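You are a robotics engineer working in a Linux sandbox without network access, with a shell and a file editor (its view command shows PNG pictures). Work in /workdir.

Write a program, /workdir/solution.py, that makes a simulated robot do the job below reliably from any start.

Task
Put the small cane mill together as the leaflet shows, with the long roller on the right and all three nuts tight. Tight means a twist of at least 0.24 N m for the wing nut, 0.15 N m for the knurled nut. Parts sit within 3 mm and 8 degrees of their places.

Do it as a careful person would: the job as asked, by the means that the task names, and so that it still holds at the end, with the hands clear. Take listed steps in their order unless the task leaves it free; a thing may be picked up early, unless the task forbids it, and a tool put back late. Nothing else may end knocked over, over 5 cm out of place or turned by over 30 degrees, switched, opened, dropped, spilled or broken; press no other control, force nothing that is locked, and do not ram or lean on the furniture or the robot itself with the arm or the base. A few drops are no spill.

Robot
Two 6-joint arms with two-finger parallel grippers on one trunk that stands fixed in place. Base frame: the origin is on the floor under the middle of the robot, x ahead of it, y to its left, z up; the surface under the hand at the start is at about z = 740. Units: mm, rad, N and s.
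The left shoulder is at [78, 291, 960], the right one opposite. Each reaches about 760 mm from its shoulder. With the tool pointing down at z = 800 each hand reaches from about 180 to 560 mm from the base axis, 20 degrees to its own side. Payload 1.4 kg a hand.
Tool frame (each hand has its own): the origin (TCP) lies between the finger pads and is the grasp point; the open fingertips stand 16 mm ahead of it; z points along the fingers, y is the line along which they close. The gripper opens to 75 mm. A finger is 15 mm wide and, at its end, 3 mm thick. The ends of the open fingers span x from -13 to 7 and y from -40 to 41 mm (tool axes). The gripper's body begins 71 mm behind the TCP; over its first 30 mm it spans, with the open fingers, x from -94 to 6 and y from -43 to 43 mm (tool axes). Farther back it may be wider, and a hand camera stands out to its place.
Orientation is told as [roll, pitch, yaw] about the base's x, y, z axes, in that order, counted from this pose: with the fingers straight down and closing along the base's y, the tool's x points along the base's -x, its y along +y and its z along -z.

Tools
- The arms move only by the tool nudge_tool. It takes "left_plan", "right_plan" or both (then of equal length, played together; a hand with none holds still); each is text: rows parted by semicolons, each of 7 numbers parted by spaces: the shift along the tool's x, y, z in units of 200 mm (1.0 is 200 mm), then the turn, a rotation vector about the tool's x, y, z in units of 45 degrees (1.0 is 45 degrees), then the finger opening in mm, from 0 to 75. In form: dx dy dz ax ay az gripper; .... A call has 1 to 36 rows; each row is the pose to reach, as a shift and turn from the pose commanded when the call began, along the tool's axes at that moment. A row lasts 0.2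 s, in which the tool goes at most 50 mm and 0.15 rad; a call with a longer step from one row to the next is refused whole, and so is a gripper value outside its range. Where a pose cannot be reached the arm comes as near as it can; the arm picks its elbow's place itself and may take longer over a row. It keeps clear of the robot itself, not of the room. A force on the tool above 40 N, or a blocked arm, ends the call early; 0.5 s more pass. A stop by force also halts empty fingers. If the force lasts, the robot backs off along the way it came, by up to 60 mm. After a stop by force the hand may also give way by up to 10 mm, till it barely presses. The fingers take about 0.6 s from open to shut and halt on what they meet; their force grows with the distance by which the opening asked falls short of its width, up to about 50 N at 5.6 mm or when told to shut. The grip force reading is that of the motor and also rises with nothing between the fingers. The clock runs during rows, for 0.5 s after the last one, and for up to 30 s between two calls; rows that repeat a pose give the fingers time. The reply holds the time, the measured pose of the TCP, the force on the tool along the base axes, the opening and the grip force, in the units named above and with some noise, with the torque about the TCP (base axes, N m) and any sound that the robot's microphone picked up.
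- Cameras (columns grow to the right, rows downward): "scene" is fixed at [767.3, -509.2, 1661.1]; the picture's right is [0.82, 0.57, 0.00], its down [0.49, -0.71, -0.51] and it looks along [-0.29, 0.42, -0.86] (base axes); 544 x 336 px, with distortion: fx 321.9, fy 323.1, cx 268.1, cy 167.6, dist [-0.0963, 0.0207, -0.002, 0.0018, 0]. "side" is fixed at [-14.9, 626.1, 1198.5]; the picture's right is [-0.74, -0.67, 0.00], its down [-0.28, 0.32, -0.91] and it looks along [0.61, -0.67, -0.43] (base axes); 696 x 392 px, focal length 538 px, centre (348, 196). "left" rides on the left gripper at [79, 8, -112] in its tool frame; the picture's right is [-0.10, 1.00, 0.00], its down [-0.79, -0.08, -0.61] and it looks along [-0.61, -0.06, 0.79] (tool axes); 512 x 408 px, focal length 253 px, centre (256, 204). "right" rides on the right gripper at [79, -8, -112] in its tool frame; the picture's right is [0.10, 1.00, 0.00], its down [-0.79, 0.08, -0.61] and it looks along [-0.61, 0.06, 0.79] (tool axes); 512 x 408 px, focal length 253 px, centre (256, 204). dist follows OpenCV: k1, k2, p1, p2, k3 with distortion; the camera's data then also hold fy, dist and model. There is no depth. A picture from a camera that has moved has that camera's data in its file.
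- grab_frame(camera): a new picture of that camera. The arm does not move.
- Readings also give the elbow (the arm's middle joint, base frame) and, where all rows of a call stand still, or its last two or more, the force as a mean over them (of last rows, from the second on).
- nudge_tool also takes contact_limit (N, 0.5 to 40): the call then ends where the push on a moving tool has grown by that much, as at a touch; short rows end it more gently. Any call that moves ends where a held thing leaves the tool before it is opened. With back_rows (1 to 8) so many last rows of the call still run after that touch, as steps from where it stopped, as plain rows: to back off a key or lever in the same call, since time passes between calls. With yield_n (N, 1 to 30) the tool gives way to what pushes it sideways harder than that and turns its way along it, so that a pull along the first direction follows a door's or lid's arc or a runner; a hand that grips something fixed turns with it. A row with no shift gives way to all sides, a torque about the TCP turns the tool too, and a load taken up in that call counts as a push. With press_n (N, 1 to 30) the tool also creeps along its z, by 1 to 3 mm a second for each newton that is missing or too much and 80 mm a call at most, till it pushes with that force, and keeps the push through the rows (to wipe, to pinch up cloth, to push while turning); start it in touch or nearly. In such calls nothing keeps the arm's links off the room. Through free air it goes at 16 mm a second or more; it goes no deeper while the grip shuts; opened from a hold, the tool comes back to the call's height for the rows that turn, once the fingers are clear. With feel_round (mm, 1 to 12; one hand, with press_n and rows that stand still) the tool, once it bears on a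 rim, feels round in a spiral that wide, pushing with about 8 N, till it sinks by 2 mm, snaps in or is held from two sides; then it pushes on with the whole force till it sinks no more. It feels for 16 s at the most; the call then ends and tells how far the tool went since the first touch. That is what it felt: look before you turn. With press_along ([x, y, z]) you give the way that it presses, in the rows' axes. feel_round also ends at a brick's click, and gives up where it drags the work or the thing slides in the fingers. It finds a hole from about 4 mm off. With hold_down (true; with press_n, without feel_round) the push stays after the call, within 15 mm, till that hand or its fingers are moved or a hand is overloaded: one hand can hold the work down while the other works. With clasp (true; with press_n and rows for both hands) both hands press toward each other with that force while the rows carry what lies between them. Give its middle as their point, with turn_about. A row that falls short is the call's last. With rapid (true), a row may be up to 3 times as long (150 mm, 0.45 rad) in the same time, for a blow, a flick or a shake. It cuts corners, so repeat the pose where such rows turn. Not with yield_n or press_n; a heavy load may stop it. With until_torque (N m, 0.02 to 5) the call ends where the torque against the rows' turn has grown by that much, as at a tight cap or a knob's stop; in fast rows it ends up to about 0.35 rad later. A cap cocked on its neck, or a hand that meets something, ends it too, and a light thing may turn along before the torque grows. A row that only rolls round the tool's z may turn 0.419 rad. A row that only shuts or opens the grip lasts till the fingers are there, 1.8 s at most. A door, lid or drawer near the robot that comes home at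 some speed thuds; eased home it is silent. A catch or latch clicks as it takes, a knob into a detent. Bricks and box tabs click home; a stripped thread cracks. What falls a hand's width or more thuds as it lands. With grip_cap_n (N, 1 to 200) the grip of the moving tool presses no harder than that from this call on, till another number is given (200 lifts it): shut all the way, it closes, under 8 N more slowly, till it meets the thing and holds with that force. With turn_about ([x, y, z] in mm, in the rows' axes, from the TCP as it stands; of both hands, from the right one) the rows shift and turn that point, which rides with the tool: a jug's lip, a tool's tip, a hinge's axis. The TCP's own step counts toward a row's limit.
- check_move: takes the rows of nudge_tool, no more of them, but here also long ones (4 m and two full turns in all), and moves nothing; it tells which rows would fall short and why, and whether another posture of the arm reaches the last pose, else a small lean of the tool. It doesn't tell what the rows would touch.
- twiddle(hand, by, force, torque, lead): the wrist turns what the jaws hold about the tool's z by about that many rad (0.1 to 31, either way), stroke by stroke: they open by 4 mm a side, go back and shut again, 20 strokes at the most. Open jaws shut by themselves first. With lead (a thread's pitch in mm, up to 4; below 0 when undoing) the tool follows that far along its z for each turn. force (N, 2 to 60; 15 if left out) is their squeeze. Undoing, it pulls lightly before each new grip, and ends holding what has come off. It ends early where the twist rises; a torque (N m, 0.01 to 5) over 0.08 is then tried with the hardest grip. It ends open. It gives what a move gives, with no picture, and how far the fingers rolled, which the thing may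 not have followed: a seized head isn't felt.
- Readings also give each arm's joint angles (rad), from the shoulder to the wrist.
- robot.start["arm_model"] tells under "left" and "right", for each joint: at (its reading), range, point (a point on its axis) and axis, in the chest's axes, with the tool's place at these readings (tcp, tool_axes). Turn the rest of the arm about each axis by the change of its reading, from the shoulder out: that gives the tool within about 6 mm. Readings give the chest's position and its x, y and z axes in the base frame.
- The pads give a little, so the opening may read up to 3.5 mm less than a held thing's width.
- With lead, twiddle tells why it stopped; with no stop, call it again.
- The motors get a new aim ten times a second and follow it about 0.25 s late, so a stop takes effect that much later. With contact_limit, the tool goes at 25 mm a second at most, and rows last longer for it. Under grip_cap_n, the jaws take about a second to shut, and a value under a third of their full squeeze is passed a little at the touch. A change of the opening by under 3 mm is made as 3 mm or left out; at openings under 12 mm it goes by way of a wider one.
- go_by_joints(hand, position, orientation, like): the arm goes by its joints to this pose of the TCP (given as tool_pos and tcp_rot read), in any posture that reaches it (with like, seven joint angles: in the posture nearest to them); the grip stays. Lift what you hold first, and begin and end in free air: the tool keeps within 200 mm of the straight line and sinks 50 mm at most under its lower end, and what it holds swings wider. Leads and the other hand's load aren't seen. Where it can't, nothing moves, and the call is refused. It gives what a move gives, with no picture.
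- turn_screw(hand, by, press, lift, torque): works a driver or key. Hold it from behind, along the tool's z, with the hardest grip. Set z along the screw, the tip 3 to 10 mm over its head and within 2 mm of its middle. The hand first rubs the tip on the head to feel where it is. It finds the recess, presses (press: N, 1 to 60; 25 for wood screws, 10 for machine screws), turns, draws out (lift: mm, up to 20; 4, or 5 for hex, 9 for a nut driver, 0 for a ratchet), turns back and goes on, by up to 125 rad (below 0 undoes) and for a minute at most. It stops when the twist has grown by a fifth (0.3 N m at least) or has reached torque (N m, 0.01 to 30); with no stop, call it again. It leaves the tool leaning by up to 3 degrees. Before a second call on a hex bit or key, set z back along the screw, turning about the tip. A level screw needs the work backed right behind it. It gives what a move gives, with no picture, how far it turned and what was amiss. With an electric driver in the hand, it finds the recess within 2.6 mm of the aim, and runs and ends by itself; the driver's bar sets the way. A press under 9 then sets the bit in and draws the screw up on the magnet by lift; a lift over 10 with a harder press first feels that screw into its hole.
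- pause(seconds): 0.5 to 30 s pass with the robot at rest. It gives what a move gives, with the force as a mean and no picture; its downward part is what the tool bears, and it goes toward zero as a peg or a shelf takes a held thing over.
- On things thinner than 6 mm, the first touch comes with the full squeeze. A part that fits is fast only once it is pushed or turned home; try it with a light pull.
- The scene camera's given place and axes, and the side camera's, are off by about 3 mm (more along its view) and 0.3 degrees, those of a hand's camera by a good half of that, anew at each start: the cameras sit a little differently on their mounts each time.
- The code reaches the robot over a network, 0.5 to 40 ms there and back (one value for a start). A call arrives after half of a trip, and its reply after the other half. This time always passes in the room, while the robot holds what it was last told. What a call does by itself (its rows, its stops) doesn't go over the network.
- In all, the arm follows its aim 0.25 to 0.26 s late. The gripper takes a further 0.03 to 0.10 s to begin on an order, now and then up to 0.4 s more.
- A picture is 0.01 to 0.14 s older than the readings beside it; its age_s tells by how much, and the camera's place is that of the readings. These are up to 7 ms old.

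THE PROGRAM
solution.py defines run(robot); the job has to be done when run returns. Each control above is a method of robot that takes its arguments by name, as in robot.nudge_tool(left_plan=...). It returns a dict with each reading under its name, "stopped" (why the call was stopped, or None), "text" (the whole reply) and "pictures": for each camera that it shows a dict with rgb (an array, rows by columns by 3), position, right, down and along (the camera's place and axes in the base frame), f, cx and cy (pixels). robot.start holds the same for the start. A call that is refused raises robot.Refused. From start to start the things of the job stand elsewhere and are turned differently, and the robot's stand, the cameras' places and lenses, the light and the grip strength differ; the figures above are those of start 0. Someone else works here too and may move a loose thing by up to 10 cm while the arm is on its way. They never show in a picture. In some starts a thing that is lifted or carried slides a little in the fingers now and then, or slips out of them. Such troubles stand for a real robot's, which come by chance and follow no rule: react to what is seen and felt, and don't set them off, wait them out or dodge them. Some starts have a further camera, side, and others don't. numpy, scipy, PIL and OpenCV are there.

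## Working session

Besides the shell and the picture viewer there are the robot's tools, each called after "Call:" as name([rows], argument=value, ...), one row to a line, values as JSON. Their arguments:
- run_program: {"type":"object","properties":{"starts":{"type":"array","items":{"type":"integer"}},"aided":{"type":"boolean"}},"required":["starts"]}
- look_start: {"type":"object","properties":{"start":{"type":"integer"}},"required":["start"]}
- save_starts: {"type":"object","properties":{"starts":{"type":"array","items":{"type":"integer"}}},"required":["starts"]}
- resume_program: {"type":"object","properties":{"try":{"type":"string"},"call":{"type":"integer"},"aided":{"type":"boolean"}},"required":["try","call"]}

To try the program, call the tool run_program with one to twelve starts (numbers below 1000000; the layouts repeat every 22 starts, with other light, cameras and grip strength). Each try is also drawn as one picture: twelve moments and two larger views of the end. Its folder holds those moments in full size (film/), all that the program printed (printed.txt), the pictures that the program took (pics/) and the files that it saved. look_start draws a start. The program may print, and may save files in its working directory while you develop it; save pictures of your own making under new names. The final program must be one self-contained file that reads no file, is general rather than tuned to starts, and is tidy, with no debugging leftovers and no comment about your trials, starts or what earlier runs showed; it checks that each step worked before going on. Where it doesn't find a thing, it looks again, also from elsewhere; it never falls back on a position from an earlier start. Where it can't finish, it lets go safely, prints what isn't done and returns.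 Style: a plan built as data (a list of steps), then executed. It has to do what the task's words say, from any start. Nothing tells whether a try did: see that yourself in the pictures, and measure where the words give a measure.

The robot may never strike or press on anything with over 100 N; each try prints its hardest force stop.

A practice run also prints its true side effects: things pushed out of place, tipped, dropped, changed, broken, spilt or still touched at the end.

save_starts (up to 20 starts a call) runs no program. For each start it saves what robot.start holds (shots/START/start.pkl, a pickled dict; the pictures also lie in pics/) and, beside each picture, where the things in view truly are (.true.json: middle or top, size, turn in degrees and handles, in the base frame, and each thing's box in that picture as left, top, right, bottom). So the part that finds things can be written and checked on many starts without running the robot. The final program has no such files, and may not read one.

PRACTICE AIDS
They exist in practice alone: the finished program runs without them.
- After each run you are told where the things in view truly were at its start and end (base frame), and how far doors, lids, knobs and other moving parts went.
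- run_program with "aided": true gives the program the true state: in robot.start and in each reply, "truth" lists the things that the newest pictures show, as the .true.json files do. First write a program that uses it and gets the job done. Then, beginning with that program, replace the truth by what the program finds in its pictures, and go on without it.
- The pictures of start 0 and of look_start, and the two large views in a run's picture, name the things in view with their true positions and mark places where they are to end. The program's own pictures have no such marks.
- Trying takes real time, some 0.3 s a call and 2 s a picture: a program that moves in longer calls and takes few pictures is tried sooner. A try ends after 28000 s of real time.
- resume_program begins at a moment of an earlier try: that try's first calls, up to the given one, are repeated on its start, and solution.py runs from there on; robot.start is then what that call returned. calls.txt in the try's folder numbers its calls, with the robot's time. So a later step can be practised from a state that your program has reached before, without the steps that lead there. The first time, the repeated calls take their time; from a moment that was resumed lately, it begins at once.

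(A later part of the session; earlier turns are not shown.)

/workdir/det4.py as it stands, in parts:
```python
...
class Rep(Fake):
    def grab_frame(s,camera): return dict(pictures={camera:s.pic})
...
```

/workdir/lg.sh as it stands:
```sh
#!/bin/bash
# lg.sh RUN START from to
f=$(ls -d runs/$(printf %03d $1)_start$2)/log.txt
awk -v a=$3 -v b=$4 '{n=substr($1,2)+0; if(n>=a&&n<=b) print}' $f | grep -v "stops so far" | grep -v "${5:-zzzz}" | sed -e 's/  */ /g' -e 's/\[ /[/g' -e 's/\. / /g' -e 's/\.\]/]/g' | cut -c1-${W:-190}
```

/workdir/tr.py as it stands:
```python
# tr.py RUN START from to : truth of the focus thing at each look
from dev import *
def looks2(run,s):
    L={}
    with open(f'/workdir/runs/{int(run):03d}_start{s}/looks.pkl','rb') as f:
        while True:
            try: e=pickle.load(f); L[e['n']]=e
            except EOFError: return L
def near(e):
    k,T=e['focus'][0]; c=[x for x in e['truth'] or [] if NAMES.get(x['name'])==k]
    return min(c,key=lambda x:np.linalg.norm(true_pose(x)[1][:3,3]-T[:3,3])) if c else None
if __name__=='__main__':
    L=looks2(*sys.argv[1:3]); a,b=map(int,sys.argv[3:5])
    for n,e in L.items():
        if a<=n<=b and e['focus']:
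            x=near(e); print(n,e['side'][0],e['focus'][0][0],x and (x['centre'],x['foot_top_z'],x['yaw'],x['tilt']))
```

```bash
cd /workdir && cat runs/029_start5/states.txt | tr '\n' ';'; echo; a=$(grep -n "===== 4" runs/029_start5/log.txt | cut -d: -f2 | cut -d' ' -f1 | tr -d '#'); b=$(grep -n "===== 5" runs/029_start5/log.txt | cut -d: -f2 | cut -d' ' -f1| tr -d '#'); ./lg.sh 29 5 $a $b "miss \|glide" | tail -32; python3 tr.py 29 5 $((b-30)) $b
```

```text
15 find the mill and its parts;59 put the strainer into the spout;100 press in the left bush;139 press in the right bush;187 stand the short roller on the left;230 stand the long roller on the right;278 lay the bridge plate on;314 put the left wing nut on;444 tighten the left wing nut;478 put the right wing nut on;600 tighten the right wing nut;641 put the left gear on;705 put the right gear on;766 put the crank on;802 put the knurled nut on;814 hold the crank;911 tighten the knurled nut;916 let go of the crank;928 turn the crank as the leaflet shows it;929 take the hands away;
#139 228s ===== 4 stand the short roller on the left
#142 239s look l short roller uns OK 0.68/240 mill 0.00 [92.8 224.5 7.9] lean 0.7 yaw 103 | err [-10.9 7 0.4] tilt 0 yaw -77.0
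#142 239s TAKE short roller left cost 0.5 at [614 180 748] head 14 tilt 35 goal [524 -22 787]
#144 241s look l short roller OK 0.63/260 mill 0.00 [92.8 224.8 8.1] lean 1.0 yaw 102 | err [-10.8 7.2 0.6] tilt 0 yaw -77.0
#147 245s look l short roller OK 0.63/260 mill 0.00 [92.8 224.7 8.2] lean 1.2 yaw 102 | err [-10.8 7.2 0.7] tilt 0 yaw -77.0
#149 248s look l short roller OK 0.67/260 mill 0.00 [92.8 224.7 8.3] lean 1.3 yaw 102 | err [-10.9 7.1 0.8] tilt 0 yaw -77.0
#150 249s set_grip l 0.0 moved [0 -0.5 0.2] F [-4.3 1.4 0.2] open 8.0
#151 249s look l short roller OK 0.66/257 mill 0.00 [92.6 224.7 8.4] lean 1.3 yaw 103 | err [-11 6.1 0.9] tilt 0 yaw -77.0
#153 255s lift l 35.0 moved [1.5 0.5 35.6] F [5.7 -1.6 -5.3] open 8.0
#154 255s look l short roller uns OK 0.67/255 mill 0.00 [95.3 223.8 43.4] lean 1.1 yaw 103 | err [-10.3 6.2 0.9] tilt 0 yaw -77.0
#156 261s look l short roller uns OK 0.67/254 mill 0.60 [1.2 24.3 87.6] lean 1.2 yaw 61 | err [-10.1 3.5 1 ] tilt 1 yaw -119.0
#159 269s look l short roller OK 0.66/253 mill 0.61 [5.1 17.7 75.6] lean 1.5 yaw 60 | err [-10.1 2.9 1 ] tilt 1 yaw -120.0
#160 269s look r short roller OK 0.43/189 mill 0.53 [4.8 18 75.4] lean 1.2 yaw 60 | err [-10.4 3.3 0.8] tilt 1 yaw -120.0
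#162 272s look l short roller OK 0.66/253 mill 0.59 [0.8 22.6 64.5] lean 0.3 yaw 60 | err [-11.5 4.8 0.9] tilt 2 yaw -120.0
#163 272s look r short roller OK 0.45/189 mill 0.54 [0.6 22.8 64.6] lean 0.4 yaw 60 | err [-11.7 5 1 ] tilt 2 yaw -120.0
#166 278s look l short roller OK 0.64/256 mill 0.62 [2.4 24.2 66.7] lean 0.3 yaw 60 | err [-10.9 4.3 1.1] tilt 1 yaw -120.0
#167 278s look r short roller OK 0.48/186 mill 0.52 [2.2 24.3 66.6] lean 0.3 yaw 60 | err [-11 4.5 1 ] tilt 1 yaw -120.0
#169 281s look l short roller OK 0.63/254 mill 0.61 [1.8 23.4 64.3] lean 0.2 yaw 60 | err [-11.5 4.5 0.7] tilt 1 yaw -120.0
#170 281s look r short roller OK 0.49/187 mill 0.53 [1.6 23.6 64.3] lean 0.2 yaw 60 | err [-11.6 4.7 0.7] tilt 1 yaw -120.0
#172 284s look l short roller OK 0.60/254 mill 0.63 [0.7 23.2 63.6] lean 0.2 yaw 60 | err [-11.5 4.4 1.1] tilt 1 yaw -120.0
#173 284s look r short roller OK 0.50/187 mill 0.53 [0.7 23.3 63.6] lean 0.2 yaw 60 | err [-11.6 4.5 1 ] tilt 1 yaw -120.0
#174 286s dip l 8.6 moved [-0.7 -0 -5.8] F [-9 7.1 -4.7] open 8.0
#175 288s drag l moved [0.8 0 -7.4] turn 0 F [1 -1.3 -0.8] M [-0.02 0.09 0.02] open 8.0
#176 289s drag l moved [0.6 -0.5 -3.2] turn -0 F [4.1 -2.1 2 ] M [0.15 0.26 0 ] open 8.0
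#179 293s press l 8.0 moved [0 -0.3 -0.2] F [2.1 -1 -2.3] open 8.0
#180 293s look l short roller uns OK 0.66/253 mill 0.63 [2.8 22.1 46.8] lean 1.0 yaw 60 | err [-10.5 3.3 0.2] tilt 1 yaw -120.0
#181 293s look r short roller OK 0.41/179 mill 0.53 [2.2 22.6 47.2] lean 0.8 yaw 60 | err [-11.1 3.8 0.7] tilt 1 yaw -120.0
#183 295s set_grip l 26.0 moved [1.1 -0.6 2.7] F [-2.3 1.9 -0.9] open 25.9
#185 300s lift l 34.6 moved [1.1 0.1 35.2] F [2.4 -2.1 -1.4] open 25.9
#186 300s look l short roller NO 0.13/260 mill 0.64 [0 24 47] lean 0.0 yaw 60 | err [88.7 -81.8 56.4] tilt 90 yaw -70.0
#187 300s look r short roller OK 0.30/205 mill 0.52 [-1.1 24.8 47.1] lean 2.4 yaw 59 | err [87.6 -81.1 56.5] tilt 90 yaw -70.0
#187 300s ===== 5 stand the long roller on the right
159 l short roller ([539.0, -31.0, 867.0], [815.0, 918.0], -120.0, 1)
160 r short roller ([539.0, -31.0, 867.0], [815.0, 918.0], -120.0, 1)
162 l short roller ([536.0, -28.0, 856.0], [804.0, 908.0], -120.0, 2)
163 r short roller ([536.0, -28.0, 856.0], [804.0, 908.0], -120.0, 2)
166 l short roller ([537.0, -26.0, 858.0], [806.0, 909.0], -120.0, 1)
167 r short roller ([537.0, -26.0, 858.0], [806.0, 909.0], -120.0, 1)
169 l short roller ([537.0, -27.0, 856.0], [804.0, 907.0], -120.0, 1)
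170 r short roller ([537.0, -27.0, 856.0], [804.0, 907.0], -120.0, 1)
172 l short roller ([536.0, -27.0, 855.0], [803.0, 907.0], -120.0, 1)
173 r short roller ([536.0, -27.0, 855.0], [803.0, 907.0], -120.0, 1)
180 l short roller ([537.0, -27.0, 838.0], [787.0, 890.0], -120.0, 1)
181 r short roller ([537.0, -27.0, 838.0], [787.0, 890.0], -120.0, 1)
186 l short roller ([435.0, 60.0, 762.0], [731.0, 793.0], -70.0, 90)
187 r short roller ([435.0, 60.0, 762.0], [731.0, 793.0], -70.0, 90)
```

```bash
cd /workdir && a=$(grep -n "===== 4" runs/029_start7/log.txt | cut -d: -f2 | cut -d' ' -f1 | tr -d '#');  ./lg.sh 29 7 $a $((a+70)) "miss \|glide" | tail -42; python3 tr.py 29 7 $((a)) $((a+60))
```

```text
#306 496s look l short roller OK 0.58/260 mill 0.00 [96.3 255.7 8.3] lean 1.8 yaw 105 | err [-1.9 4.2 0.8] tilt 0 yaw -75.0
#307 497s set_grip l 0.0 moved [-0.1 0.5 -0.2] F [2.6 -0.6 0.2] open 7.9
#308 497s look l short roller OK 0.53/250 mill 0.00 [96.3 255.6 8.3] lean 1.8 yaw 105 | err [-1.8 5.1 0.8] tilt 0 yaw -74.0
#309 501s STOPPED stopped in row 13 (left hand): the held thing left the tool; the commanded pose is now the measured one
#309 501s key stopped in row 13 (left hand) the held thing left the tool; the commanded pose is now the measured one
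#312 504s set_grip l 18.0 moved [0 -0 0.1] F [0.5 -0.2 0.1] open 18.0
#313 507s lift l 45.0 moved [1.9 -0.6 44.6] F [1.3 0.1 -0.1] open 18.0
#315 510s shoot left fing 0.86 fing 0.96 mill 0.52 gear 0.34 long 0.46 bloc 0.61 bush 0.66 bush 0.54
#315 510s found short roller [627 210 748] 27 off 6
#315 510s still lost []
#317 513s look l short roller uns OK 0.64/254 mill 0.00 [96.8 257.1 7.8] lean 1.3 yaw 18 | err [0.7 4.7 0.2] tilt 0 yaw -75.0
#317 513s TAKE short roller left cost 0.6 at [628 210 748] head 19 tilt 40 goal [533 -24 788]
#319 516s look l short roller OK 0.64/244 mill 0.00 [97.1 256.6 7.7] lean 1.6 yaw 17 | err [0.9 4.3 0.1] tilt 0 yaw -75.0
#322 520s look l short roller OK 0.61/241 mill 0.00 [97.3 256.5 7.6] lean 1.8 yaw 17 | err [1.2 4.2 0.1] tilt 0 yaw -75.0
#324 523s look l short roller OK 0.65/239 mill 0.00 [97.5 256.5 7.5] lean 2.0 yaw 16 | err [1.4 4.2 -0 ] tilt 0 yaw -75.0
#325 524s set_grip l 0.0 moved [0 0.3 0.1] F [4.9 -1.2 0.5] open 7.9
#326 524s look l short roller OK 0.62/211 mill 0.00 [97.7 256.4 7.6] lean 2.1 yaw 16 | err [1.6 5 0 ] tilt 0 yaw -74.0
#328 530s lift l 35.0 moved [-1.1 0.7 35.2] F [2.1 -0.4 -5.9] open 7.9
#329 530s look l short roller uns OK 0.75/240 mill 0.00 [97.4 255.6 45 ] lean 1.2 yaw 17 | err [1.3 4.3 1.5] tilt 1 yaw -74.0
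#331 536s look l short roller uns OK 0.61/238 mill 0.52 [-2 26.6 85.4] lean 0.9 yaw -29 | err [-1.3 1.5 0.1] tilt 2 yaw -119.0
#334 544s look l short roller OK 0.62/241 mill 0.50 [4.4 20.6 74.5] lean 0.9 yaw -30 | err [-0.9 0.5 0.3] tilt 2 yaw -120.0
#335 544s look r short roller OK 0.39/178 mill 0.51 [2.4 21.9 75.7] lean 0.5 yaw -30 | err [-2.9 1.8 1.5] tilt 2 yaw -120.0
#339 553s look l short roller OK 0.60/245 mill 0.47 [0.6 22.8 65.5] lean 0.3 yaw -30 | err [-3.7 2.6 2.2] tilt 2 yaw -120.0
#340 553s look r short roller OK 0.47/179 mill 0.47 [0.6 22.8 65.3] lean 0.4 yaw -30 | err [-3.7 2.6 2 ] tilt 2 yaw -120.0
#341 555s dip l 10.3 moved [-0.4 -0.1 -6.9] F [-5.7 3.9 -3.1] open 7.9
#342 557s drag l moved [0.6 0.3 -10.4] turn 0 F [2.2 -2.3 0.2] M [0.1 0.18 0.06] open 7.9
#343 558s drag l moved [0.8 -0.8 0.2] turn -0 F [7.9 -7 5.9] M [0.26 0.43 0.05] open 7.9
#346 562s press l 8.0 moved [-0.3 0.3 -0.7] F [0.6 -1 -5.5] open 7.9
#347 562s look l short roller uns OK 0.60/241 mill 0.51 [2.3 22.2 47.5] lean 0.4 yaw -30 | err [-1.9 2 1.2] tilt 2 yaw -120.0
#348 562s look r short roller OK 0.36/161 mill 0.49 [1.4 22.9 48.1] lean 0.4 yaw -30 | err [-2.9 2.6 1.9] tilt 2 yaw -120.0
#350 564s set_grip l 25.9 moved [-0 0.3 0.3] F [-3.2 2 -1.3] open 25.9
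#351 567s lift l 36.2 moved [-0.1 -0.5 30.7] F [-2.5 2 -2.5] open 25.9
#352 567s look l short roller NO 0.14/260 mill 0.45 [-0 24 47] lean 0.0 yaw -30 | err [8.8 -1.3 3.7] tilt 12 yaw -119.0
#353 567s look r short roller NO 0.14/195 mill 0.49 [-0 24 47] lean 0.0 yaw -30 | err [8.8 -1.3 3.7] tilt 12 yaw -119.0
#354 567s look l short roller NO 0.14/260 mill 0.46 [0 24 47] lean 0.0 yaw -30 | err [8.8 -1.3 3.7] tilt 12 yaw -119.0
#354 567s TROUBLE the short roller does not show in its seat @ fit_part
#356 570s set_grip l 43.9 moved [0.3 0.4 0.1] F [4.3 -3.2 2.1] open 43.9
#357 573s lift l 45.0 moved [0.8 -1.1 44.2] F [-4.4 2.6 -2.4] open 43.9
#359 575s set_grip r 93.1 moved [-0.8 -0.4 -0.7] F [-4.5 0 2.7] open 75.1
#361 581s lift r 45.0 moved [-3.5 -1.6 44.9] F [1.1 0.3 -0.4] open 75.1
#364 591s shoot right fing 0.97 fing 0.93 mill 0.51 plat 0.80 rest 0.46 gear 0.41 long 0.24 bloc 0.62 bush 0.05 bush 0.66 knur 0.53 stra 0.76
#364 591s still lost ['short roller']
294 l bush ([535.0, -74.0, 792.0], [782.0, 802.0], -53.0, 1)
297 l short roller ([629.0, 204.0, 799.0], [748.0, 850.0], -75.0, 0)
299 l short roller ([629.0, 204.0, 799.0], [748.0, 850.0], -75.0, 0)
302 l short roller ([629.0, 204.0, 799.0], [748.0, 850.0], -75.0, 0)
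304 l short roller ([629.0, 204.0, 799.0], [748.0, 850.0], -75.0, 0)
306 l short roller ([629.0, 204.0, 799.0], [748.0, 850.0], -75.0, 0)
308 l short roller ([629.0, 203.0, 799.0], [748.0, 850.0], -74.0, 0)
317 l short roller ([627.0, 205.0, 799.0], [748.0, 850.0], -75.0, 0)
319 l short roller ([627.0, 205.0, 799.0], [748.0, 850.0], -75.0, 0)
322 l short roller ([627.0, 205.0, 799.0], [748.0, 850.0], -75.0, 0)
324 l short roller ([627.0, 205.0, 799.0], [748.0, 850.0], -75.0, 0)
326 l short roller ([627.0, 204.0, 799.0], [748.0, 850.0], -74.0, 0)
329 l short roller ([627.0, 204.0, 835.0], [784.0, 886.0], -74.0, 1)
331 l short roller ([532.0, -23.0, 877.0], [826.0, 929.0], -119.0, 2)
334 l short roller ([538.0, -28.0, 867.0], [815.0, 918.0], -120.0, 2)
335 r short roller ([538.0, -28.0, 867.0], [815.0, 918.0], -120.0, 2)
339 l short roller ([537.0, -28.0, 856.0], [804.0, 908.0], -120.0, 2)
340 r short roller ([537.0, -28.0, 856.0], [804.0, 908.0], -120.0, 2)
347 l short roller ([537.0, -28.0, 838.0], [787.0, 890.0], -120.0, 2)
348 r short roller ([537.0, -28.0, 838.0], [787.0, 890.0], -120.0, 2)
352 l short roller ([524.0, -23.0, 840.0], [784.0, 895.0], -119.0, 12)
353 r short roller ([524.0, -23.0, 840.0], [784.0, 895.0], -119.0, 12)
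354 l short roller ([524.0, -23.0, 840.0], [784.0, 895.0], -119.0, 12)
```

```bash
cd /workdir && ls -d runs/03[0-3]*; for d in runs/03[0-2]*; do echo == $d; ls $d | head -20 | tr '\n' ' '; echo; cat $d/printed.txt | cut -c1-200 | head -40; done
```

```text
runs/030_start5
runs/031_start5
runs/032_start0
runs/033_start0
== runs/030_start5
calls.txt film film.png pics printed.txt solution.py 
clock: 294.0
left_tool_pos: [528.8, -38.0, 910.8]
left_tcp_rot: [-0.044, -0.732, -0.513]
left_force: [2.6, -0.5, 0.0]
left_moment: [-0.06, -0.17, -0.04]
left_opening: 8.0
left_finger_force: 56.2
left_joint angles: [0.628, 0.749, 0.0, 1.197, 0.463, 1.604, 0.086]
left_elbow: [221.9, 183.0, 1153.0]
right_tool_pos: [447.2, -109.8, 870.8]
right_tcp_rot: [0.07, -1.039, 0.695]
right_force: [-0.4, -0.8, -0.7]
right_moment: [-0.08, 0.05, 0.03]
right_opening: 74.9
right_finger_force: 0.0
right_joint angles: [0.332, 0.244, 0.0, 2.379, -0.475, 1.192, -0.195]
right_elbow: [138.8, -273.1, 1215.9]
left joints allow a turn about the tool's z of: [2.094, -1.92]
chest position: [0.1, 0.2, 959.8]
chest axes: [[1.0, 0.0, 0.0], [0.0, 1.0, 0.0], [0.0, 0.0, 1.0]]
stops so far: 1
begin [('brass', [535.0, -27.0, 791.0], 1), ('short', [537.0, -27.0, 838.0], 1), ('brass', [535.0, -74.0, 791.0], 1)]
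clock: 295.1
left_tool_pos: [529.5, -38.7, 913.7]
left_tcp_rot: [-0.047, -0.738, -0.511]
left_force: [-1.5, 0.7, -1.4]
left_mean force: [-0.75, 0.77, -0.62]
left_moment: [-0.06, -0.07, 0.02]
left_opening: 25.9
left_finger_force: 0.0
left_joint angles: [0.628, 0.747, 0.0, 1.196, 0.461, 1.602, 0.086]
left_elbow: [221.1, 182.8, 1154.0]
right_tool_pos: [447.2, -109.8, 870.8]
right_tcp_rot: [0.07, -1.039, 0.695]
right_force: [1.1, 0.3, -0.9]
right_mean force: [0.6, -0.13, -0.2]
right_moment: [-0.06, 0.07, 0.0]
right_opening: 74.9
right_finger_force: 0.0
right_joint angles: [0.332, 0.244, 0.0, 2.379, -0.475, 1.192, -0.195]
== runs/031_start5
calls.txt film film.png pics printed.txt solution.py 
begin [('brass', [535.0, -27.0, 791.0], 1, [781.0, 801.0]), ('short', [537.0, -27.0, 838.0], 1, [787.0, 890.0])] None
pause [('brass', [536.0, -26.0, 793.0], 6, [781.0, 805.0]), ('short', [536.0, -26.0, 841.0], 1, [790.0, 893.0])] [[529.3, -37.6, 912.2], [2.1, -1.9, -0.6], 8.0, 56.1]
cap 30 [('brass', [536.0, -26.0, 793.0], 6, [781.0, 805.0]), ('short', [536.0, -26.0, 841.0], 1, [790.0, 893.0])] [[529.1, -37.8, 912.2], [2.1, -1.2, -0.6], 8.0, 28.3]
cap 15 [('brass', [536.0, -26.0, 793.0], 5, [781.0, 805.0]), ('short', [536.0, -26.0, 841.0], 1, [790.0, 893.0])] [[529.0, -37.9, 912.2], [1.4, -1.1, 0.2], 8.0, 16.6]
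cap 8 [('brass', [536.0, -26.0, 793.0], 5, [781.0, 805.0]), ('short', [536.0, -26.0, 841.0], 1, [790.0, 893.0])] [[528.9, -37.9, 912.1], [2.7, -0.2, -0.3], 8.0, 5.1]
cap 4 [('brass', [536.0, -26.0, 793.0], 5, [781.0, 805.0]), ('short', [536.0, -26.0, 841.0], 1, [790.0, 893.0])] [[528.9, -37.9, 912.1], [1.7, -0.7, 0.0], 8.0, 5.9]
cap 2 [('brass', [536.0, -26.0, 793.0], 5, [781.0, 804.0]), ('short', [536.0, -26.0, 841.0], 1, [790.0, 893.0])] [[528.9, -37.9, 912.1], [1.4, -0.9, -0.3], 8.0, 5.6]
open 8 [('brass', [536.0, -26.0, 792.0], 6, [781.0, 804.0]), ('short', [540.0, -28.0, 839.0], 6, [786.0, 892.0])] [[528.8, -37.9, 912.0], [-1.7, 1.7, -1.1], 8.4, 1.1]
open 11 [('brass', [536.0, -26.0, 792.0], 6, [781.0, 804.0]), ('short', [540.0, -28.0, 839.0], 6, [786.0, 892.0])] [[528.9, -37.8, 912.0], [-1.6, 0.8, -0.2], 11.5, 0.0]
open 14 [('brass', [536.0, -26.0, 792.0], 6, [781.0, 804.0]), ('short', [540.0, -28.0, 839.0], 6, [786.0, 892.0])] [[528.9, -37.9, 912.1], [-2.3, 0.7, -0.7], 14.3, 0.2]
open 18 [('brass', [536.0, -26.0, 792.0], 6, [781.0, 804.0]), ('short', [540.0, -28.0, 839.0], 6, [786.0, 892.0])] [[529.1, -37.6, 912.1], [-0.7, 0.9, -0.3], 18.5, 0.0]
open 26 [('brass', [536.0, -26.0, 792.0], 6, [781.0, 804.0]), ('short', [540.0, -28.0, 839.0], 6, [786.0, 892.0])] [[529.0, -37.9, 912.2], [-0.3, 2.1, 0.3], 26.2, 0.0]
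== runs/032_start0
calls.txt film film.png pics printed.txt solution.py 
Traceback (most recent call last):
  File "solution.py", line 19, in run
    def run(robot): go(robot,29,122,before=before,last=0)
                    ~~^^^^^^^^^^^^^^^^^^^^^^^^^^^^^^^^^^^
  File "/workdir/harness.py", line 112, in go
    else: w,k=load(run,call,robot); w.robot=robot
              ~~~~^^^^^^^^^^^^^^^^
  File "/workdir/harness.py", line 37, in load
    return U(open(glob.glob(f'/workdir/runs/{int(run):03d}_*')[0]+f'/state{n}.pkl','rb')).load()
             ~~~~^^^^^^^^^^^^^^^^^^^^^^^^^^^^^^^^^^^^^^^^^^^^^^^^^^^^^^^^^^^^^^^^^^^^^^^
FileNotFoundError: [Errno 2] No such file or directory: '/workdir/runs/029_start4/state122.pkl'
```

```bash
cd /workdir && cat slides.py; python3 slides.py 29 0 1 2 3 4 5 6 7 | cut -c1-200; cat runs/033_start0/solution.py; cat runs/033_start0/printed.txt | cut -c1-250 | head -20
```

```text
from tr import *
run=sys.argv[1]
for s in sys.argv[2:]:
    L=looks2(run,s); last=None; out=[]
    for n,e in L.items():
        if not e['focus']: continue
        k,T=e['focus'][0]
        palms=[P for a,P in e['hands'] if a=='palm']; H=palms[e['side']=='right']
        fs=[P for a,P in e['hands'] if 'finger' in a][2*(e['side']=='right'):][:2]; op=np.linalg.norm(fs[0][:3,3]-fs[1][:3,3])
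        loc=inverse(H)@T; g=GRIPS.get(k,[None])[0]
        if not g or op>g.width+4 and not(k=='crank' and op<24) or SHAPES[k].depth(apply(inverse(loc),NIB)[None])[0]>3: 
            if last and last[0]==e['side']: last=None
            continue
        if last and last[:2]==(e['side'],k):
            D=loc@inverse(last[2]); d=apply(D,NIB)-NIB; r=rotvec(D)/DEG
            if np.linalg.norm(d)>1.3 or abs(r[1])>2.5: out.append('#%d %s d%s r%s'%(n,k,d.round(1),r.round(0)))
        last=(e['side'],k,loc)
    print('start',s,len(out)); print('\n'.join('   '+o for o in out[:14]))
start 0 2
   #38 strainer d[ 1.2  0.2 -2.2] r[-0. -0. -0.]
   #208 long roller d[-1.2 -0.  -1.5] r[ 0. -1.  0.]
start 1 1
   #34 strainer d[ 0.7  0.2 -1.4] r[ 3. -0.  5.]
start 2 4
   #37 strainer d[ 0.6  0.1 -1.2] r[1. 0. 3.]
   #222 short roller d[ 1.2  0.3 -4.3] r[ 0. -0. -0.]
   #243 short roller d[ 1.9 -0.2 -0.1] r[ 0. -0.  0.]
   #398 wing nut d[-1.6  0.2  2.6] r[ 0.  0. -0.]
start 3 7
   #34 strainer d[ 0.6  0.  -1.2] r[ 0. -0.  0.]
   #108 bush d[ 0.6  0.1 -1.2] r[-0.  0. -0.]
   #586 plate d[3.3 0.  2. ] r[ 0.  1. -0.]
   #589 plate d[-0.7  0.   1.3] r[-0.  0.  0.]
   #828 wing nut d[ 1.4 -0.1  0.8] r[-1.  1. -0.]
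   #1042 gear d[ 2.  -0.1  0.6] r[-0. -1.  0.]
   #1155 knurled nut d[-0.8  0.1  1.1] r[-1. -0. -1.]
start 4 8
   #43 strainer d[ 1.3  0.2 -2.1] r[-1.  0. -2.]
   #144 bush d[-0.9  0.1  1.3] r[  0. -12.  -0.]
   #273 long roller d[ 0.6  0.1 -1.6] r[-0.  1. -0.]
   #339 plate d[-0.6  0.1  1.4] r[-0.  0.  0.]
   #390 wing nut d[-0.8  0.1  1.3] r[ 0.  0. -0.]
   #716 gear d[-0.7  0.1  1.4] r[ 0. -0. -0.]
   #825 crank d[-1.6  0.1  1.2] r[-0. -0. -0.]
   #866 knurled nut d[-2.   0.1  3. ] r[ 0. -0.  0.]
start 5 4
   #36 strainer d[ 0.9  0.1 -1.7] r[ 0. -0.  0.]
   #82 bush d[ 0.7  0.  -1.3] r[-1. -0. -1.]
   #210 long roller d[-0.8 -0.   1.6] r[-0.  0. -0.]
   #259 plate d[2.8 0.1 2.5] r[ 0.  1. -0.]
start 6 1
   #40 strainer d[-3.5 -0.2  5.6] r[ 1. -0.  1.]
start 7 10
   #38 strainer d[ 1.4  0.1 -2.3] r[0. 0. 0.]
   #75 bush d[ 1.   0.2 -1.9] r[-1.  0. -1.]
   #97 bush d[-1.4 -0.   1.3] r[ 1. -8.  1.]
   #168 bush d[-1.2  0.1  1.2] r[  0. -12.   0.]
   #183 bush d[-1.3 -0.  -0.7] r[ 0. -2.  0.]
   #194 bush d[ 0.8  0.1 -1.3] r[ 0.  1. -0.]
   #209 bush d[-1.6 -0.  -1.2] r[-0. -3.  0.]
   #214 bush d[ 0.9  0.1 -1.9] r[-0.  2.  0.]
   #229 bush d[-2.  -0.1 -1.2] r[ -0. -14.   0.]
   #339 short roller d[ 0.7  0.  -2.1] r[-0.  0.  0.]
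import sys; sys.path.insert(0,'/workdir')
from harness import *
import harness
def show(w,arm,tag):
    r=w.robot.grab_frame(camera=w.other(arm).side)
    s=' '.join('%s %s t%d'%(x['name'][0],np.array(x['centre'],int)-[535,-26,0],x['tilt']) for x in sorted(r['truth'],key=lambda x:x['name']) if ('bush' in x['name'] or 'short' in x['name']) and abs(x['centre'][1]+26)<25)
    log('SHOW',tag,s,arm.force)
def before(w):
    seat=SHORT_ROLLER
    arm,goal=fetch(w,seat.kind,goals_for(w,seat)); i=Insertion(w,arm,seat,goal); i.approach()
    save((w,i),w.robot,'approached')
    for k in range(12):
        i.aim(); show(w,arm,'aimed')
        ok=i.enters(); show(w,arm,'entered %s'%ok)
        arm.press(8,i.thing.position); show(w,arm,'pressed')
        arm.bear(0); arm.relax(); show(w,arm,'relaxed')
        w.robot.pause(seconds=4); show(w,arm,'paused')
        arm.bear(5); arm.lift(24); i.look(False)
def run(robot): go(robot,29,122,before=before,last=0)

real 626 s, waited 614, cpu 15
```

```bash
cd /workdir && sed -n '170,183p' runs/029_start5/calls.txt | cut -c1-100; cat > solution.py <<'EOF'
import numpy as np
def run(robot):
    last=None
    for k in range(40):
        p=robot.pause(seconds=0.7)
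        r=robot.grab_frame(camera='right')
        s=[(x['name'][:5],x['centre'],x['tilt']) for x in r['truth'] if ('bush' in x['name'] or 'short' in x['name']) and abs(x['centre'][1]+26)<25]
        if s!=last: print(p['clock'],s,p['left_tool_pos'],p['left_opening'])
        last=s
    print(p['clock'])
EOF
```

```text
170 281.1 s grab_frame
171 284.0 s nudge_tool
172 284.0 s grab_frame
173 284.2 s grab_frame
174 286.3 s nudge_tool
175 287.6 s nudge_tool
176 288.9 s nudge_tool
177 290.4 s nudge_tool
178 291.8 s nudge_tool
179 292.7 s nudge_tool
180 292.7 s grab_frame
181 292.9 s grab_frame
182 294.0 s nudge_tool
183 295.1 s nudge_tool
```

Call:
resume_program(try="029_start5", call=173, aided=true)

```text
start 5: the program ran to its end; ended at 333 s after 80 calls; force stops 0; side effects: moenda idle is still touched; picture: runs/038_start5/film.png
truly, at the start (base frame, mm): brass bush middle [507.0, 160.0, 750.0], turned -77.0 degrees; short roller middle [625.0, 173.0, 799.0], turned -77.0 degrees; mill gear middle [643.0, -114.0, 749.0], turned -77.0 degrees; brass bush middle [553.0, 117.0, 750.0], turned -103.0 degrees; long roller middle [642.0, 103.0, 811.0], turned -77.0 degrees; mill gear middle [552.0, -383.0, 749.0], turned -97.0 degrees; bridge plate middle [425.0, 149.0, 757.0], turned -107.0 degrees; mill crank middle [632.0, -243.0, 770.0], turned -75.0 degrees; drain strainer middle [528.0, 283.0, 755.0], turned -72.0 degrees; wing nut middle [386.0, -231.0, 750.0], turned -25.0 degrees; wing nut middle [460.0, -226.0, 750.0], turned -16.0 degrees; knurled nut middle [386.0, -313.0, 747.0], turned -102.0 degrees; bridge rest middle [425.0, 149.0, 746.0], turned -107.0 degrees; drilled block middle [634.0, 138.0, 751.0], turned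 -77.0 degrees
truly, at the end (base frame, mm): brass bush middle [535.0, -26.0, 791.0], turned -46.0 degrees; short roller middle [536.0, -27.0, 856.0], turned -120.0 degrees; mill gear middle [643.0, -114.0, 749.0], turned -77.0 degrees; brass bush middle [535.0, -74.0, 791.0], turned -130.0 degrees; long roller middle [642.0, 103.0, 811.0], turned -77.0 degrees; mill gear middle [552.0, -383.0, 749.0], turned -97.0 degrees; bridge plate middle [425.0, 149.0, 757.0], turned -107.0 degrees; mill crank middle [632.0, -243.0, 770.0], turned -75.0 degrees; drain strainer middle [475.0, -50.0, 795.0], turned -103.0 degrees; wing nut middle [386.0, -231.0, 750.0], turned -25.0 degrees; wing nut middle [460.0, -226.0, 750.0], turned -16.0 degrees; knurled nut middle [386.0, -313.0, 747.0], turned -102.0 degrees; drilled block middle [634.0, 138.0, 751.0], turned -77.0 degrees; bridge rest middle [425.0, 149.0, 746.0], turned -107.0 degrees; cane mill leaflet middle [831.0, -108.0, 873.0], turned -89.0 degrees
285.4 [('brass', [535.0, -26.0, 791.0], 0), ('short', [536.0, -27.0, 855.0], 1)] [528.9, -36.6, 930.0] 8.0
298.8 [('brass', [535.0, -26.0, 791.0], 0), ('short', [536.0, -27.0, 856.0], 1)] [529.0, -36.7, 930.4] 8.0
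332.8
```

```bash
cd /workdir && cat runs/031_start5/calls.txt | sed -n '180,186p'; cat > solution.py <<'EOF'
import numpy as np,time,cv2
def run(robot):
    last=None
    for k in range(60):
        r=robot.grab_frame(camera='right')
        if k==0: print([k for k in r]); print([x for x in r['truth'] if 'bush' in x['name']][0])
        s=[(x['name'][:5],x['centre'],x['tilt'],x['yaw'],x['foot_top_z']) for x in r['truth'] if ('bush' in x['name'] or 'short' in x['name']) and abs(x['centre'][1]+26)<25]
        if s!=last: print(k,r.get('clock'),s)
        last=s
        time.sleep(0.01)
    print(robot.pause(seconds=0.5)['clock'])
EOF
```

```text
180 292.7 s grab_frame
181 292.9 s grab_frame
182 294.0 s nudge_tool
183 294.0 s grab_frame
184 296.5 s pause
185 296.6 s grab_frame
186 297.5 s nudge_tool
```

Call:
resume_program(try="029_start5", call=181, aided=true)

```text
start 5: the program ran to its end; ended at 295 s after 61 calls; force stops 0; side effects: moenda idle is still touched; picture: runs/039_start5/film.png
truly, at the start (base frame, mm): brass bush middle [507.0, 160.0, 750.0], turned -77.0 degrees; short roller middle [625.0, 173.0, 799.0], turned -77.0 degrees; mill gear middle [643.0, -114.0, 749.0], turned -77.0 degrees; brass bush middle [553.0, 117.0, 750.0], turned -103.0 degrees; long roller middle [642.0, 103.0, 811.0], turned -77.0 degrees; mill gear middle [552.0, -383.0, 749.0], turned -97.0 degrees; bridge plate middle [425.0, 149.0, 757.0], turned -107.0 degrees; mill crank middle [632.0, -243.0, 770.0], turned -75.0 degrees; drain strainer middle [528.0, 283.0, 755.0], turned -72.0 degrees; wing nut middle [386.0, -231.0, 750.0], turned -25.0 degrees; wing nut middle [460.0, -226.0, 750.0], turned -16.0 degrees; knurled nut middle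 [386.0, -313.0, 747.0], turned -102.0 degrees; bridge rest middle [425.0, 149.0, 746.0], turned -107.0 degrees; drilled block middle [634.0, 138.0, 751.0], turned -77.0 degrees
truly, at the end (base frame, mm): brass bush middle [535.0, -27.0, 791.0], turned -46.0 degrees; short roller middle [537.0, -27.0, 838.0], turned -120.0 degrees; mill gear middle [643.0, -114.0, 749.0], turned -77.0 degrees; brass bush middle [535.0, -74.0, 791.0], turned -130.0 degrees; long roller middle [642.0, 103.0, 811.0], turned -77.0 degrees; mill gear middle [552.0, -383.0, 749.0], turned -97.0 degrees; bridge plate middle [425.0, 149.0, 757.0], turned -107.0 degrees; mill crank middle [632.0, -243.0, 770.0], turned -75.0 degrees; drain strainer middle [475.0, -50.0, 795.0], turned -103.0 degrees; wing nut middle [386.0, -231.0, 750.0], turned -25.0 degrees; wing nut middle [460.0, -226.0, 750.0], turned -16.0 degrees; knurled nut middle [386.0, -313.0, 747.0], turned -102.0 degrees; drilled block middle [634.0, 138.0, 751.0], turned -77.0 degrees; bridge rest middle [425.0, 149.0, 746.0], turned -107.0 degrees; cane mill leaflet middle [831.0, -108.0, 873.0], turned -89.0 degrees
['stopped', 'text', 'taken', 'truth', 'pictures']
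{'name': 'brass bush', 'centre': [535.0, -27.0, 791.0], 'size': [25.0, 25.0, 20.0], 'yaw': -46.0, 'tilt': 1, 'foot_top_z': [781.0, 802.0]}
0 None [('brass', [535.0, -27.0, 791.0], 1, -46.0, [781.0, 802.0]), ('short', [537.0, -27.0, 838.0], 1, -120.0, [787.0, 890.0])]
295.2
```

Call:
resume_program(try="029_start5", call=182, aided=true)

```text
start 5: the program ran to its end; ended at 296 s after 61 calls; force stops 0; side effects: moenda idle is still touched; picture: runs/040_start5/film.png
truly, at the start (base frame, mm): brass bush middle [507.0, 160.0, 750.0], turned -77.0 degrees; short roller middle [625.0, 173.0, 799.0], turned -77.0 degrees; mill gear middle [643.0, -114.0, 749.0], turned -77.0 degrees; brass bush middle [553.0, 117.0, 750.0], turned -103.0 degrees; long roller middle [642.0, 103.0, 811.0], turned -77.0 degrees; mill gear middle [552.0, -383.0, 749.0], turned -97.0 degrees; bridge plate middle [425.0, 149.0, 757.0], turned -107.0 degrees; mill crank middle [632.0, -243.0, 770.0], turned -75.0 degrees; drain strainer middle [528.0, 283.0, 755.0], turned -72.0 degrees; wing nut middle [386.0, -231.0, 750.0], turned -25.0 degrees; wing nut middle [460.0, -226.0, 750.0], turned -16.0 degrees; knurled nut middle [386.0, -313.0, 747.0], turned -102.0 degrees; bridge rest middle [425.0, 149.0, 746.0], turned -107.0 degrees; drilled block middle [634.0, 138.0, 751.0], turned -77.0 degrees
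truly, at the end (base frame, mm): brass bush middle [536.0, -26.0, 793.0], turned -55.0 degrees; short roller middle [536.0, -26.0, 841.0], turned -121.0 degrees; mill gear middle [643.0, -114.0, 749.0], turned -77.0 degrees; brass bush middle [535.0, -74.0, 791.0], turned -130.0 degrees; long roller middle [642.0, 103.0, 811.0], turned -77.0 degrees; mill gear middle [552.0, -383.0, 749.0], turned -97.0 degrees; bridge plate middle [425.0, 149.0, 757.0], turned -107.0 degrees; mill crank middle [632.0, -243.0, 770.0], turned -75.0 degrees; drain strainer middle [475.0, -50.0, 795.0], turned -103.0 degrees; wing nut middle [386.0, -231.0, 750.0], turned -25.0 degrees; wing nut middle [460.0, -226.0, 750.0], turned -16.0 degrees; knurled nut middle [386.0, -313.0, 747.0], turned -102.0 degrees; drilled block middle [634.0, 138.0, 751.0], turned -77.0 degrees; bridge rest middle [425.0, 149.0, 746.0], turned -107.0 degrees; cane mill leaflet middle [831.0, -108.0, 873.0], turned -89.0 degrees
['stopped', 'text', 'taken', 'truth', 'pictures']
{'name': 'brass bush', 'centre': [535.0, -27.0, 791.0], 'size': [25.0, 25.0, 20.0], 'yaw': -46.0, 'tilt': 1, 'foot_top_z': [781.0, 801.0]}
0 None [('brass', [535.0, -27.0, 791.0], 1, -46.0, [781.0, 801.0]), ('short', [537.0, -27.0, 838.0], 1, -120.0, [787.0, 890.0])]
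15 None [('brass', [535.0, -27.0, 791.0], 0, -46.0, [781.0, 801.0]), ('short', [537.0, -27.0, 838.0], 1, -120.0, [787.0, 890.0])]
47 None [('brass', [534.0, -26.0, 793.0], 5, -48.0, [781.0, 804.0]), ('short', [535.0, -26.0, 841.0], 1, -121.0, [789.0, 893.0])]
48 None [('brass', [535.0, -26.0, 792.0], 0, -47.0, [781.0, 802.0]), ('short', [535.0, -26.0, 842.0], 1, -121.0, [790.0, 893.0])]
49 None [('brass', [536.0, -26.0, 793.0], 6, -55.0, [781.0, 805.0]), ('short', [536.0, -26.0, 842.0], 1, -121.0, [790.0, 893.0])]
52 None [('brass', [536.0, -26.0, 793.0], 6, -55.0, [781.0, 805.0]), ('short', [536.0, -26.0, 841.0], 1, -121.0, [790.0, 893.0])]
296.3
```

```bash
cd /workdir && cat > bushes.py <<'EOF'
from tr import *
run=sys.argv[1]
for s in sys.argv[2:]:
    L=looks2(run,s); last={}; out=[]
    for n,e in L.items():
        for x in e['truth'] or []:
            if ('bush' in x['name'] or 'roller' in x['name']) and abs(x['centre'][0]-535)<20 and 778<x['foot_top_z'][0]<792:
                key=(x['name'][0],round((x['centre'][1]+26)/48)); v=(x['centre'][2],x['tilt'],x['yaw'] if 'bush' in x['name'] else 0)
                o=last.get(key)
                if not o or abs(o[0]-v[0])>1 or abs(o[1]-v[1])>1 or abs(o[2]-v[2])>4: out.append('#%d %s%d z%d t%d y%d'%(n,*key,*v)); last[key]=v
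    print('start',s,'; '.join(out)[:900])
EOF
python3 bushes.py 29 0 1 2 3 4 5 6 7
```

```text
start 0 #84 b0 z792 t2 y-105; #89 b0 z791 t0 y-105; #112 b-1 z798 t1 y-165; #117 b-1 z791 t0 y-165; #160 s0 z838 t1 y0; #203 l-1 z851 t2 y0; #208 b-1 z792 t1 y-172
start 1 #83 b0 z800 t1 y-86; #88 b0 z792 t1 y-86; #122 b-1 z799 t1 y-94; #127 b-1 z791 t0 y-94; #172 s0 z839 t4 y0; #172 b0 z792 t4 y-87; #214 l-1 z851 t2 y0; #220 l-1 z851 t0 y0; #287 s0 z838 t2 y0; #287 b0 z791 t2 y-87
start 2 #100 b0 z800 t1 y15; #105 b0 z791 t0 y15; #154 b-1 z800 t1 y-124; #159 b-1 z792 t1 y-124; #212 b0 z791 t2 y15; #212 s0 z838 t2 y0; #217 b0 z792 t1 y20; #291 l-1 z851 t2 y0; #343 s0 z838 t0 y0; #343 l-1 z850 t0 y0
start 3 #85 b0 z795 t2 y-12; #112 b0 z800 t1 y-10; #120 b0 z794 t1 y-10; #134 b0 z799 t1 y-9; #139 b0 z797 t1 y-10; #149 b0 z795 t1 y-12; #180 b0 z797 t1 y-13; #185 b0 z793 t1 y-13; #288 b0 z793 t1 y-31; #330 b-1 z796 t2 y-43; #335 b-1 z793 t1 y-42; #340 b-1 z791 t0 y-42; #382 s0 z839 t4 y0; #382 b0 z792 t4 y-31; #426 l-1 z851 t1 y0; #578 s0 z838 t2 y0; #578 b0 z792 t2 y-31; #608 s0 z838 t0 y0; #608 b0 z791 t0 y-31; #1282 b-1 z791 t0 y-47
start 4 #87 b0 z798 t1 y-19; #92 b0 z792 t2 y-19; #129 b-1 z800 t1 y-56; #134 b-1 z793 t1 y-56; #159 b-1 z797 t2 y-54; #164 b-1 z792 t2 y-54; #216 b0 z791 t0 y-19; #216 s0 z838 t1 y0; #258 l-1 z851 t2 y0; #776 b-1 z791 t0 y-54; #776 l-1 z851 t0 y0
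start 5 #89 b0 z800 t1 y-46; #94 b0 z792 t1 y-46; #129 b-1 z799 t1 y-130; #134 b-1 z791 t1 y-130; #180 s0 z838 t1 y0; #224 l-1 z851 t2 y0; #259 l-1 z850 t0 y0
start 6 #85 b-2 z800 t1 y-47; #90 b-2 z791 t0 y-47
start 7 #81 b0 z799 t1 y-70; #86 b0 z793 t1 y-70; #108 b0 z797 t1 y-76; #113 b0 z792 t1 y-76; #153 b-1 z800 t1 y-61; #158 b-1 z793 t1 y-61; #229 b-1 z802 t13 y-54; #284 b-1 z800 t1 y-53; #289 b-1 z792 t1 y-53; #347 s0 z838 t2 y0; #352 s0 z840 t12 y0; #352 b0 z794 t12 y-62
```

```bash
cd /workdir && ./lg.sh 29 1 160 179 "glide" | tail -18; python3 tr.py 29 1 160 179;  ./lg.sh 29 3 372 389 "glide" | tail -16; python3 tr.py 29 3 372 389
```

```text
#162 270s miss 1.36
#163 273s ease l miss [0.2 0.2 2.4] [-0.2 0.1 -0.1] trail [1 -1 3 -5 -7 -2] w 5.0 q3 1.14
#163 273s miss 0.45
#164 273s look l short roller OK 0.64/240 mill 0.56 [1.1 23.3 67.1] lean 0.2 yaw 60 | err [3 -6.4 1.5] tilt 2 yaw -120.0
#165 273s look r short roller OK 0.41/187 mill 0.46 [1 23.4 67 ] lean 0.2 yaw 60 | err [2.9 -6.3 1.3] tilt 2 yaw -120.0
#165 273s miss 0.42
#166 275s dip l 12.0 moved [-0 -0.2 -9.4] F [-2.4 1 -1.7] open 8.0
#167 277s drag l moved [-0.3 -1 -8 ] turn -0 F [6.3 -4.6 2.1] M [0.16 0.35 -0.01] open 8.0
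#168 278s drag l moved [2.2 -0.9 -0.3] turn 0 F [6.7 -3.8 5.5] M [0.2 0.41 0.01] open 8.0
#171 282s press l 8.0 moved [0.2 -0.4 -1.4] F [-2.2 2 -5.8] open 8.0
#172 282s look l short roller uns OK 0.64/242 mill 0.59 [3.1 22.1 47.5] lean 0.8 yaw 60 | err [4 -6.6 1.8] tilt 4 yaw -120.0
#173 282s look r short roller OK 0.38/173 mill 0.47 [2.1 22.9 48.2] lean 1.0 yaw 60 | err [2.9 -5.8 2.5] tilt 4 yaw -120.0
#175 284s set_grip l 26.0 moved [0.3 0.3 0 ] F [-5 2.6 -1.8] open 25.9
#176 287s lift l 35.4 moved [-0.3 0.2 29.5] F [-1.4 0.6 -2.1] open 25.9
#177 287s look l short roller OK 0.68/260 mill 0.60 [0.4 23.7 48.4] lean 1.9 yaw 60 | err [1.2 -5 2.8] tilt 4 yaw -120.0
#177 287s ===== 5 stand the long roller on the right
#178 292s travel r [300 -380 1020] miss [1 1 -3] cpu 0.3 sim 5
#179 296s travel l [621 107 934] miss [-1 -2 3] cpu 0.3 sim 4
160 l short roller ([536.0, -27.0, 856.0], [804.0, 908.0], -120.0, 2)
161 r short roller ([536.0, -27.0, 856.0], [804.0, 908.0], -120.0, 2)
164 l short roller ([537.0, -27.0, 858.0], [806.0, 910.0], -120.0, 2)
165 r short roller ([537.0, -27.0, 858.0], [806.0, 910.0], -120.0, 2)
172 l short roller ([538.0, -28.0, 839.0], [786.0, 891.0], -120.0, 4)
173 r short roller ([538.0, -28.0, 839.0], [786.0, 891.0], -120.0, 4)
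177 l short roller ([538.0, -28.0, 839.0], [786.0, 891.0], -120.0, 4)
#373 613s ease l miss [0.2 -0.2 0.2] [-0.2 0.1 0.1] trail [-2 -1 5 -2 -7 -5] w 5.1 q3 1.09
#373 613s miss 0.48
#374 613s look l short roller OK 0.65/238 mill 0.47 [1.6 23.6 65.2] lean 0.2 yaw -30 | err [-2 3.2 1.9] tilt 2 yaw -120.0
#375 613s look r short roller OK 0.43/181 mill 0.47 [1.4 23.7 65.2] lean 0.2 yaw -30 | err [-2.2 3.4 1.9] tilt 2 yaw -120.0
#375 613s miss 0.66
#376 616s dip l 10.2 moved [0 0.1 -8.2] F [-8.7 5.9 -4.8] open 8.0
#377 617s drag l moved [0.1 -1.2 -7.8] turn -0 F [8.3 -4.7 3.3] M [0.21 0.39 -0.02] open 8.0
#378 618s drag l moved [3.5 -1.7 -0.5] turn 0 F [7.9 -5.3 4.5] M [0.22 0.47 -0.05] open 8.0
#381 622s press l 8.0 moved [0.1 0.7 -0.9] F [6.1 -5.4 -2.3] open 8.0
#382 622s look l short roller uns OK 0.56/244 mill 0.50 [3.4 21.6 46.8] lean 1.5 yaw -30 | err [-2.3 3.3 1.5] tilt 4 yaw -120.0
#383 622s look r short roller OK 0.41/163 mill 0.48 [2.1 22.5 47.8] lean 1.8 yaw -30 | err [-3.5 4.1 2.5] tilt 4 yaw -120.0
#385 625s set_grip l 26.0 moved [-0.2 -0.4 -0.2] F [0.8 1.2 -0.2] open 26.0
#387 630s lift l 34.9 moved [-0.4 -0.9 36.9] F [2 -0.7 -1.7] open 26.0
#388 630s look l short roller OK 0.55/260 mill 0.53 [0.5 23.6 48.9] lean 1.5 yaw -30 | err [-5.2 5.2 3.6] tilt 4 yaw -120.0
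#388 630s ===== 5 stand the long roller on the right
#389 635s travel r [300 -380 1020] miss [2 -1 1] cpu 0.3 sim 6
374 l short roller ([537.0, -26.0, 856.0], [804.0, 908.0], -120.0, 2)
375 r short roller ([537.0, -26.0, 856.0], [804.0, 908.0], -120.0, 2)
382 l short roller ([539.0, -28.0, 839.0], [786.0, 891.0], -120.0, 4)
383 r short roller ([539.0, -28.0, 839.0], [786.0, 891.0], -120.0, 4)
388 l short roller ([539.0, -28.0, 839.0], [786.0, 891.0], -120.0, 4)
```

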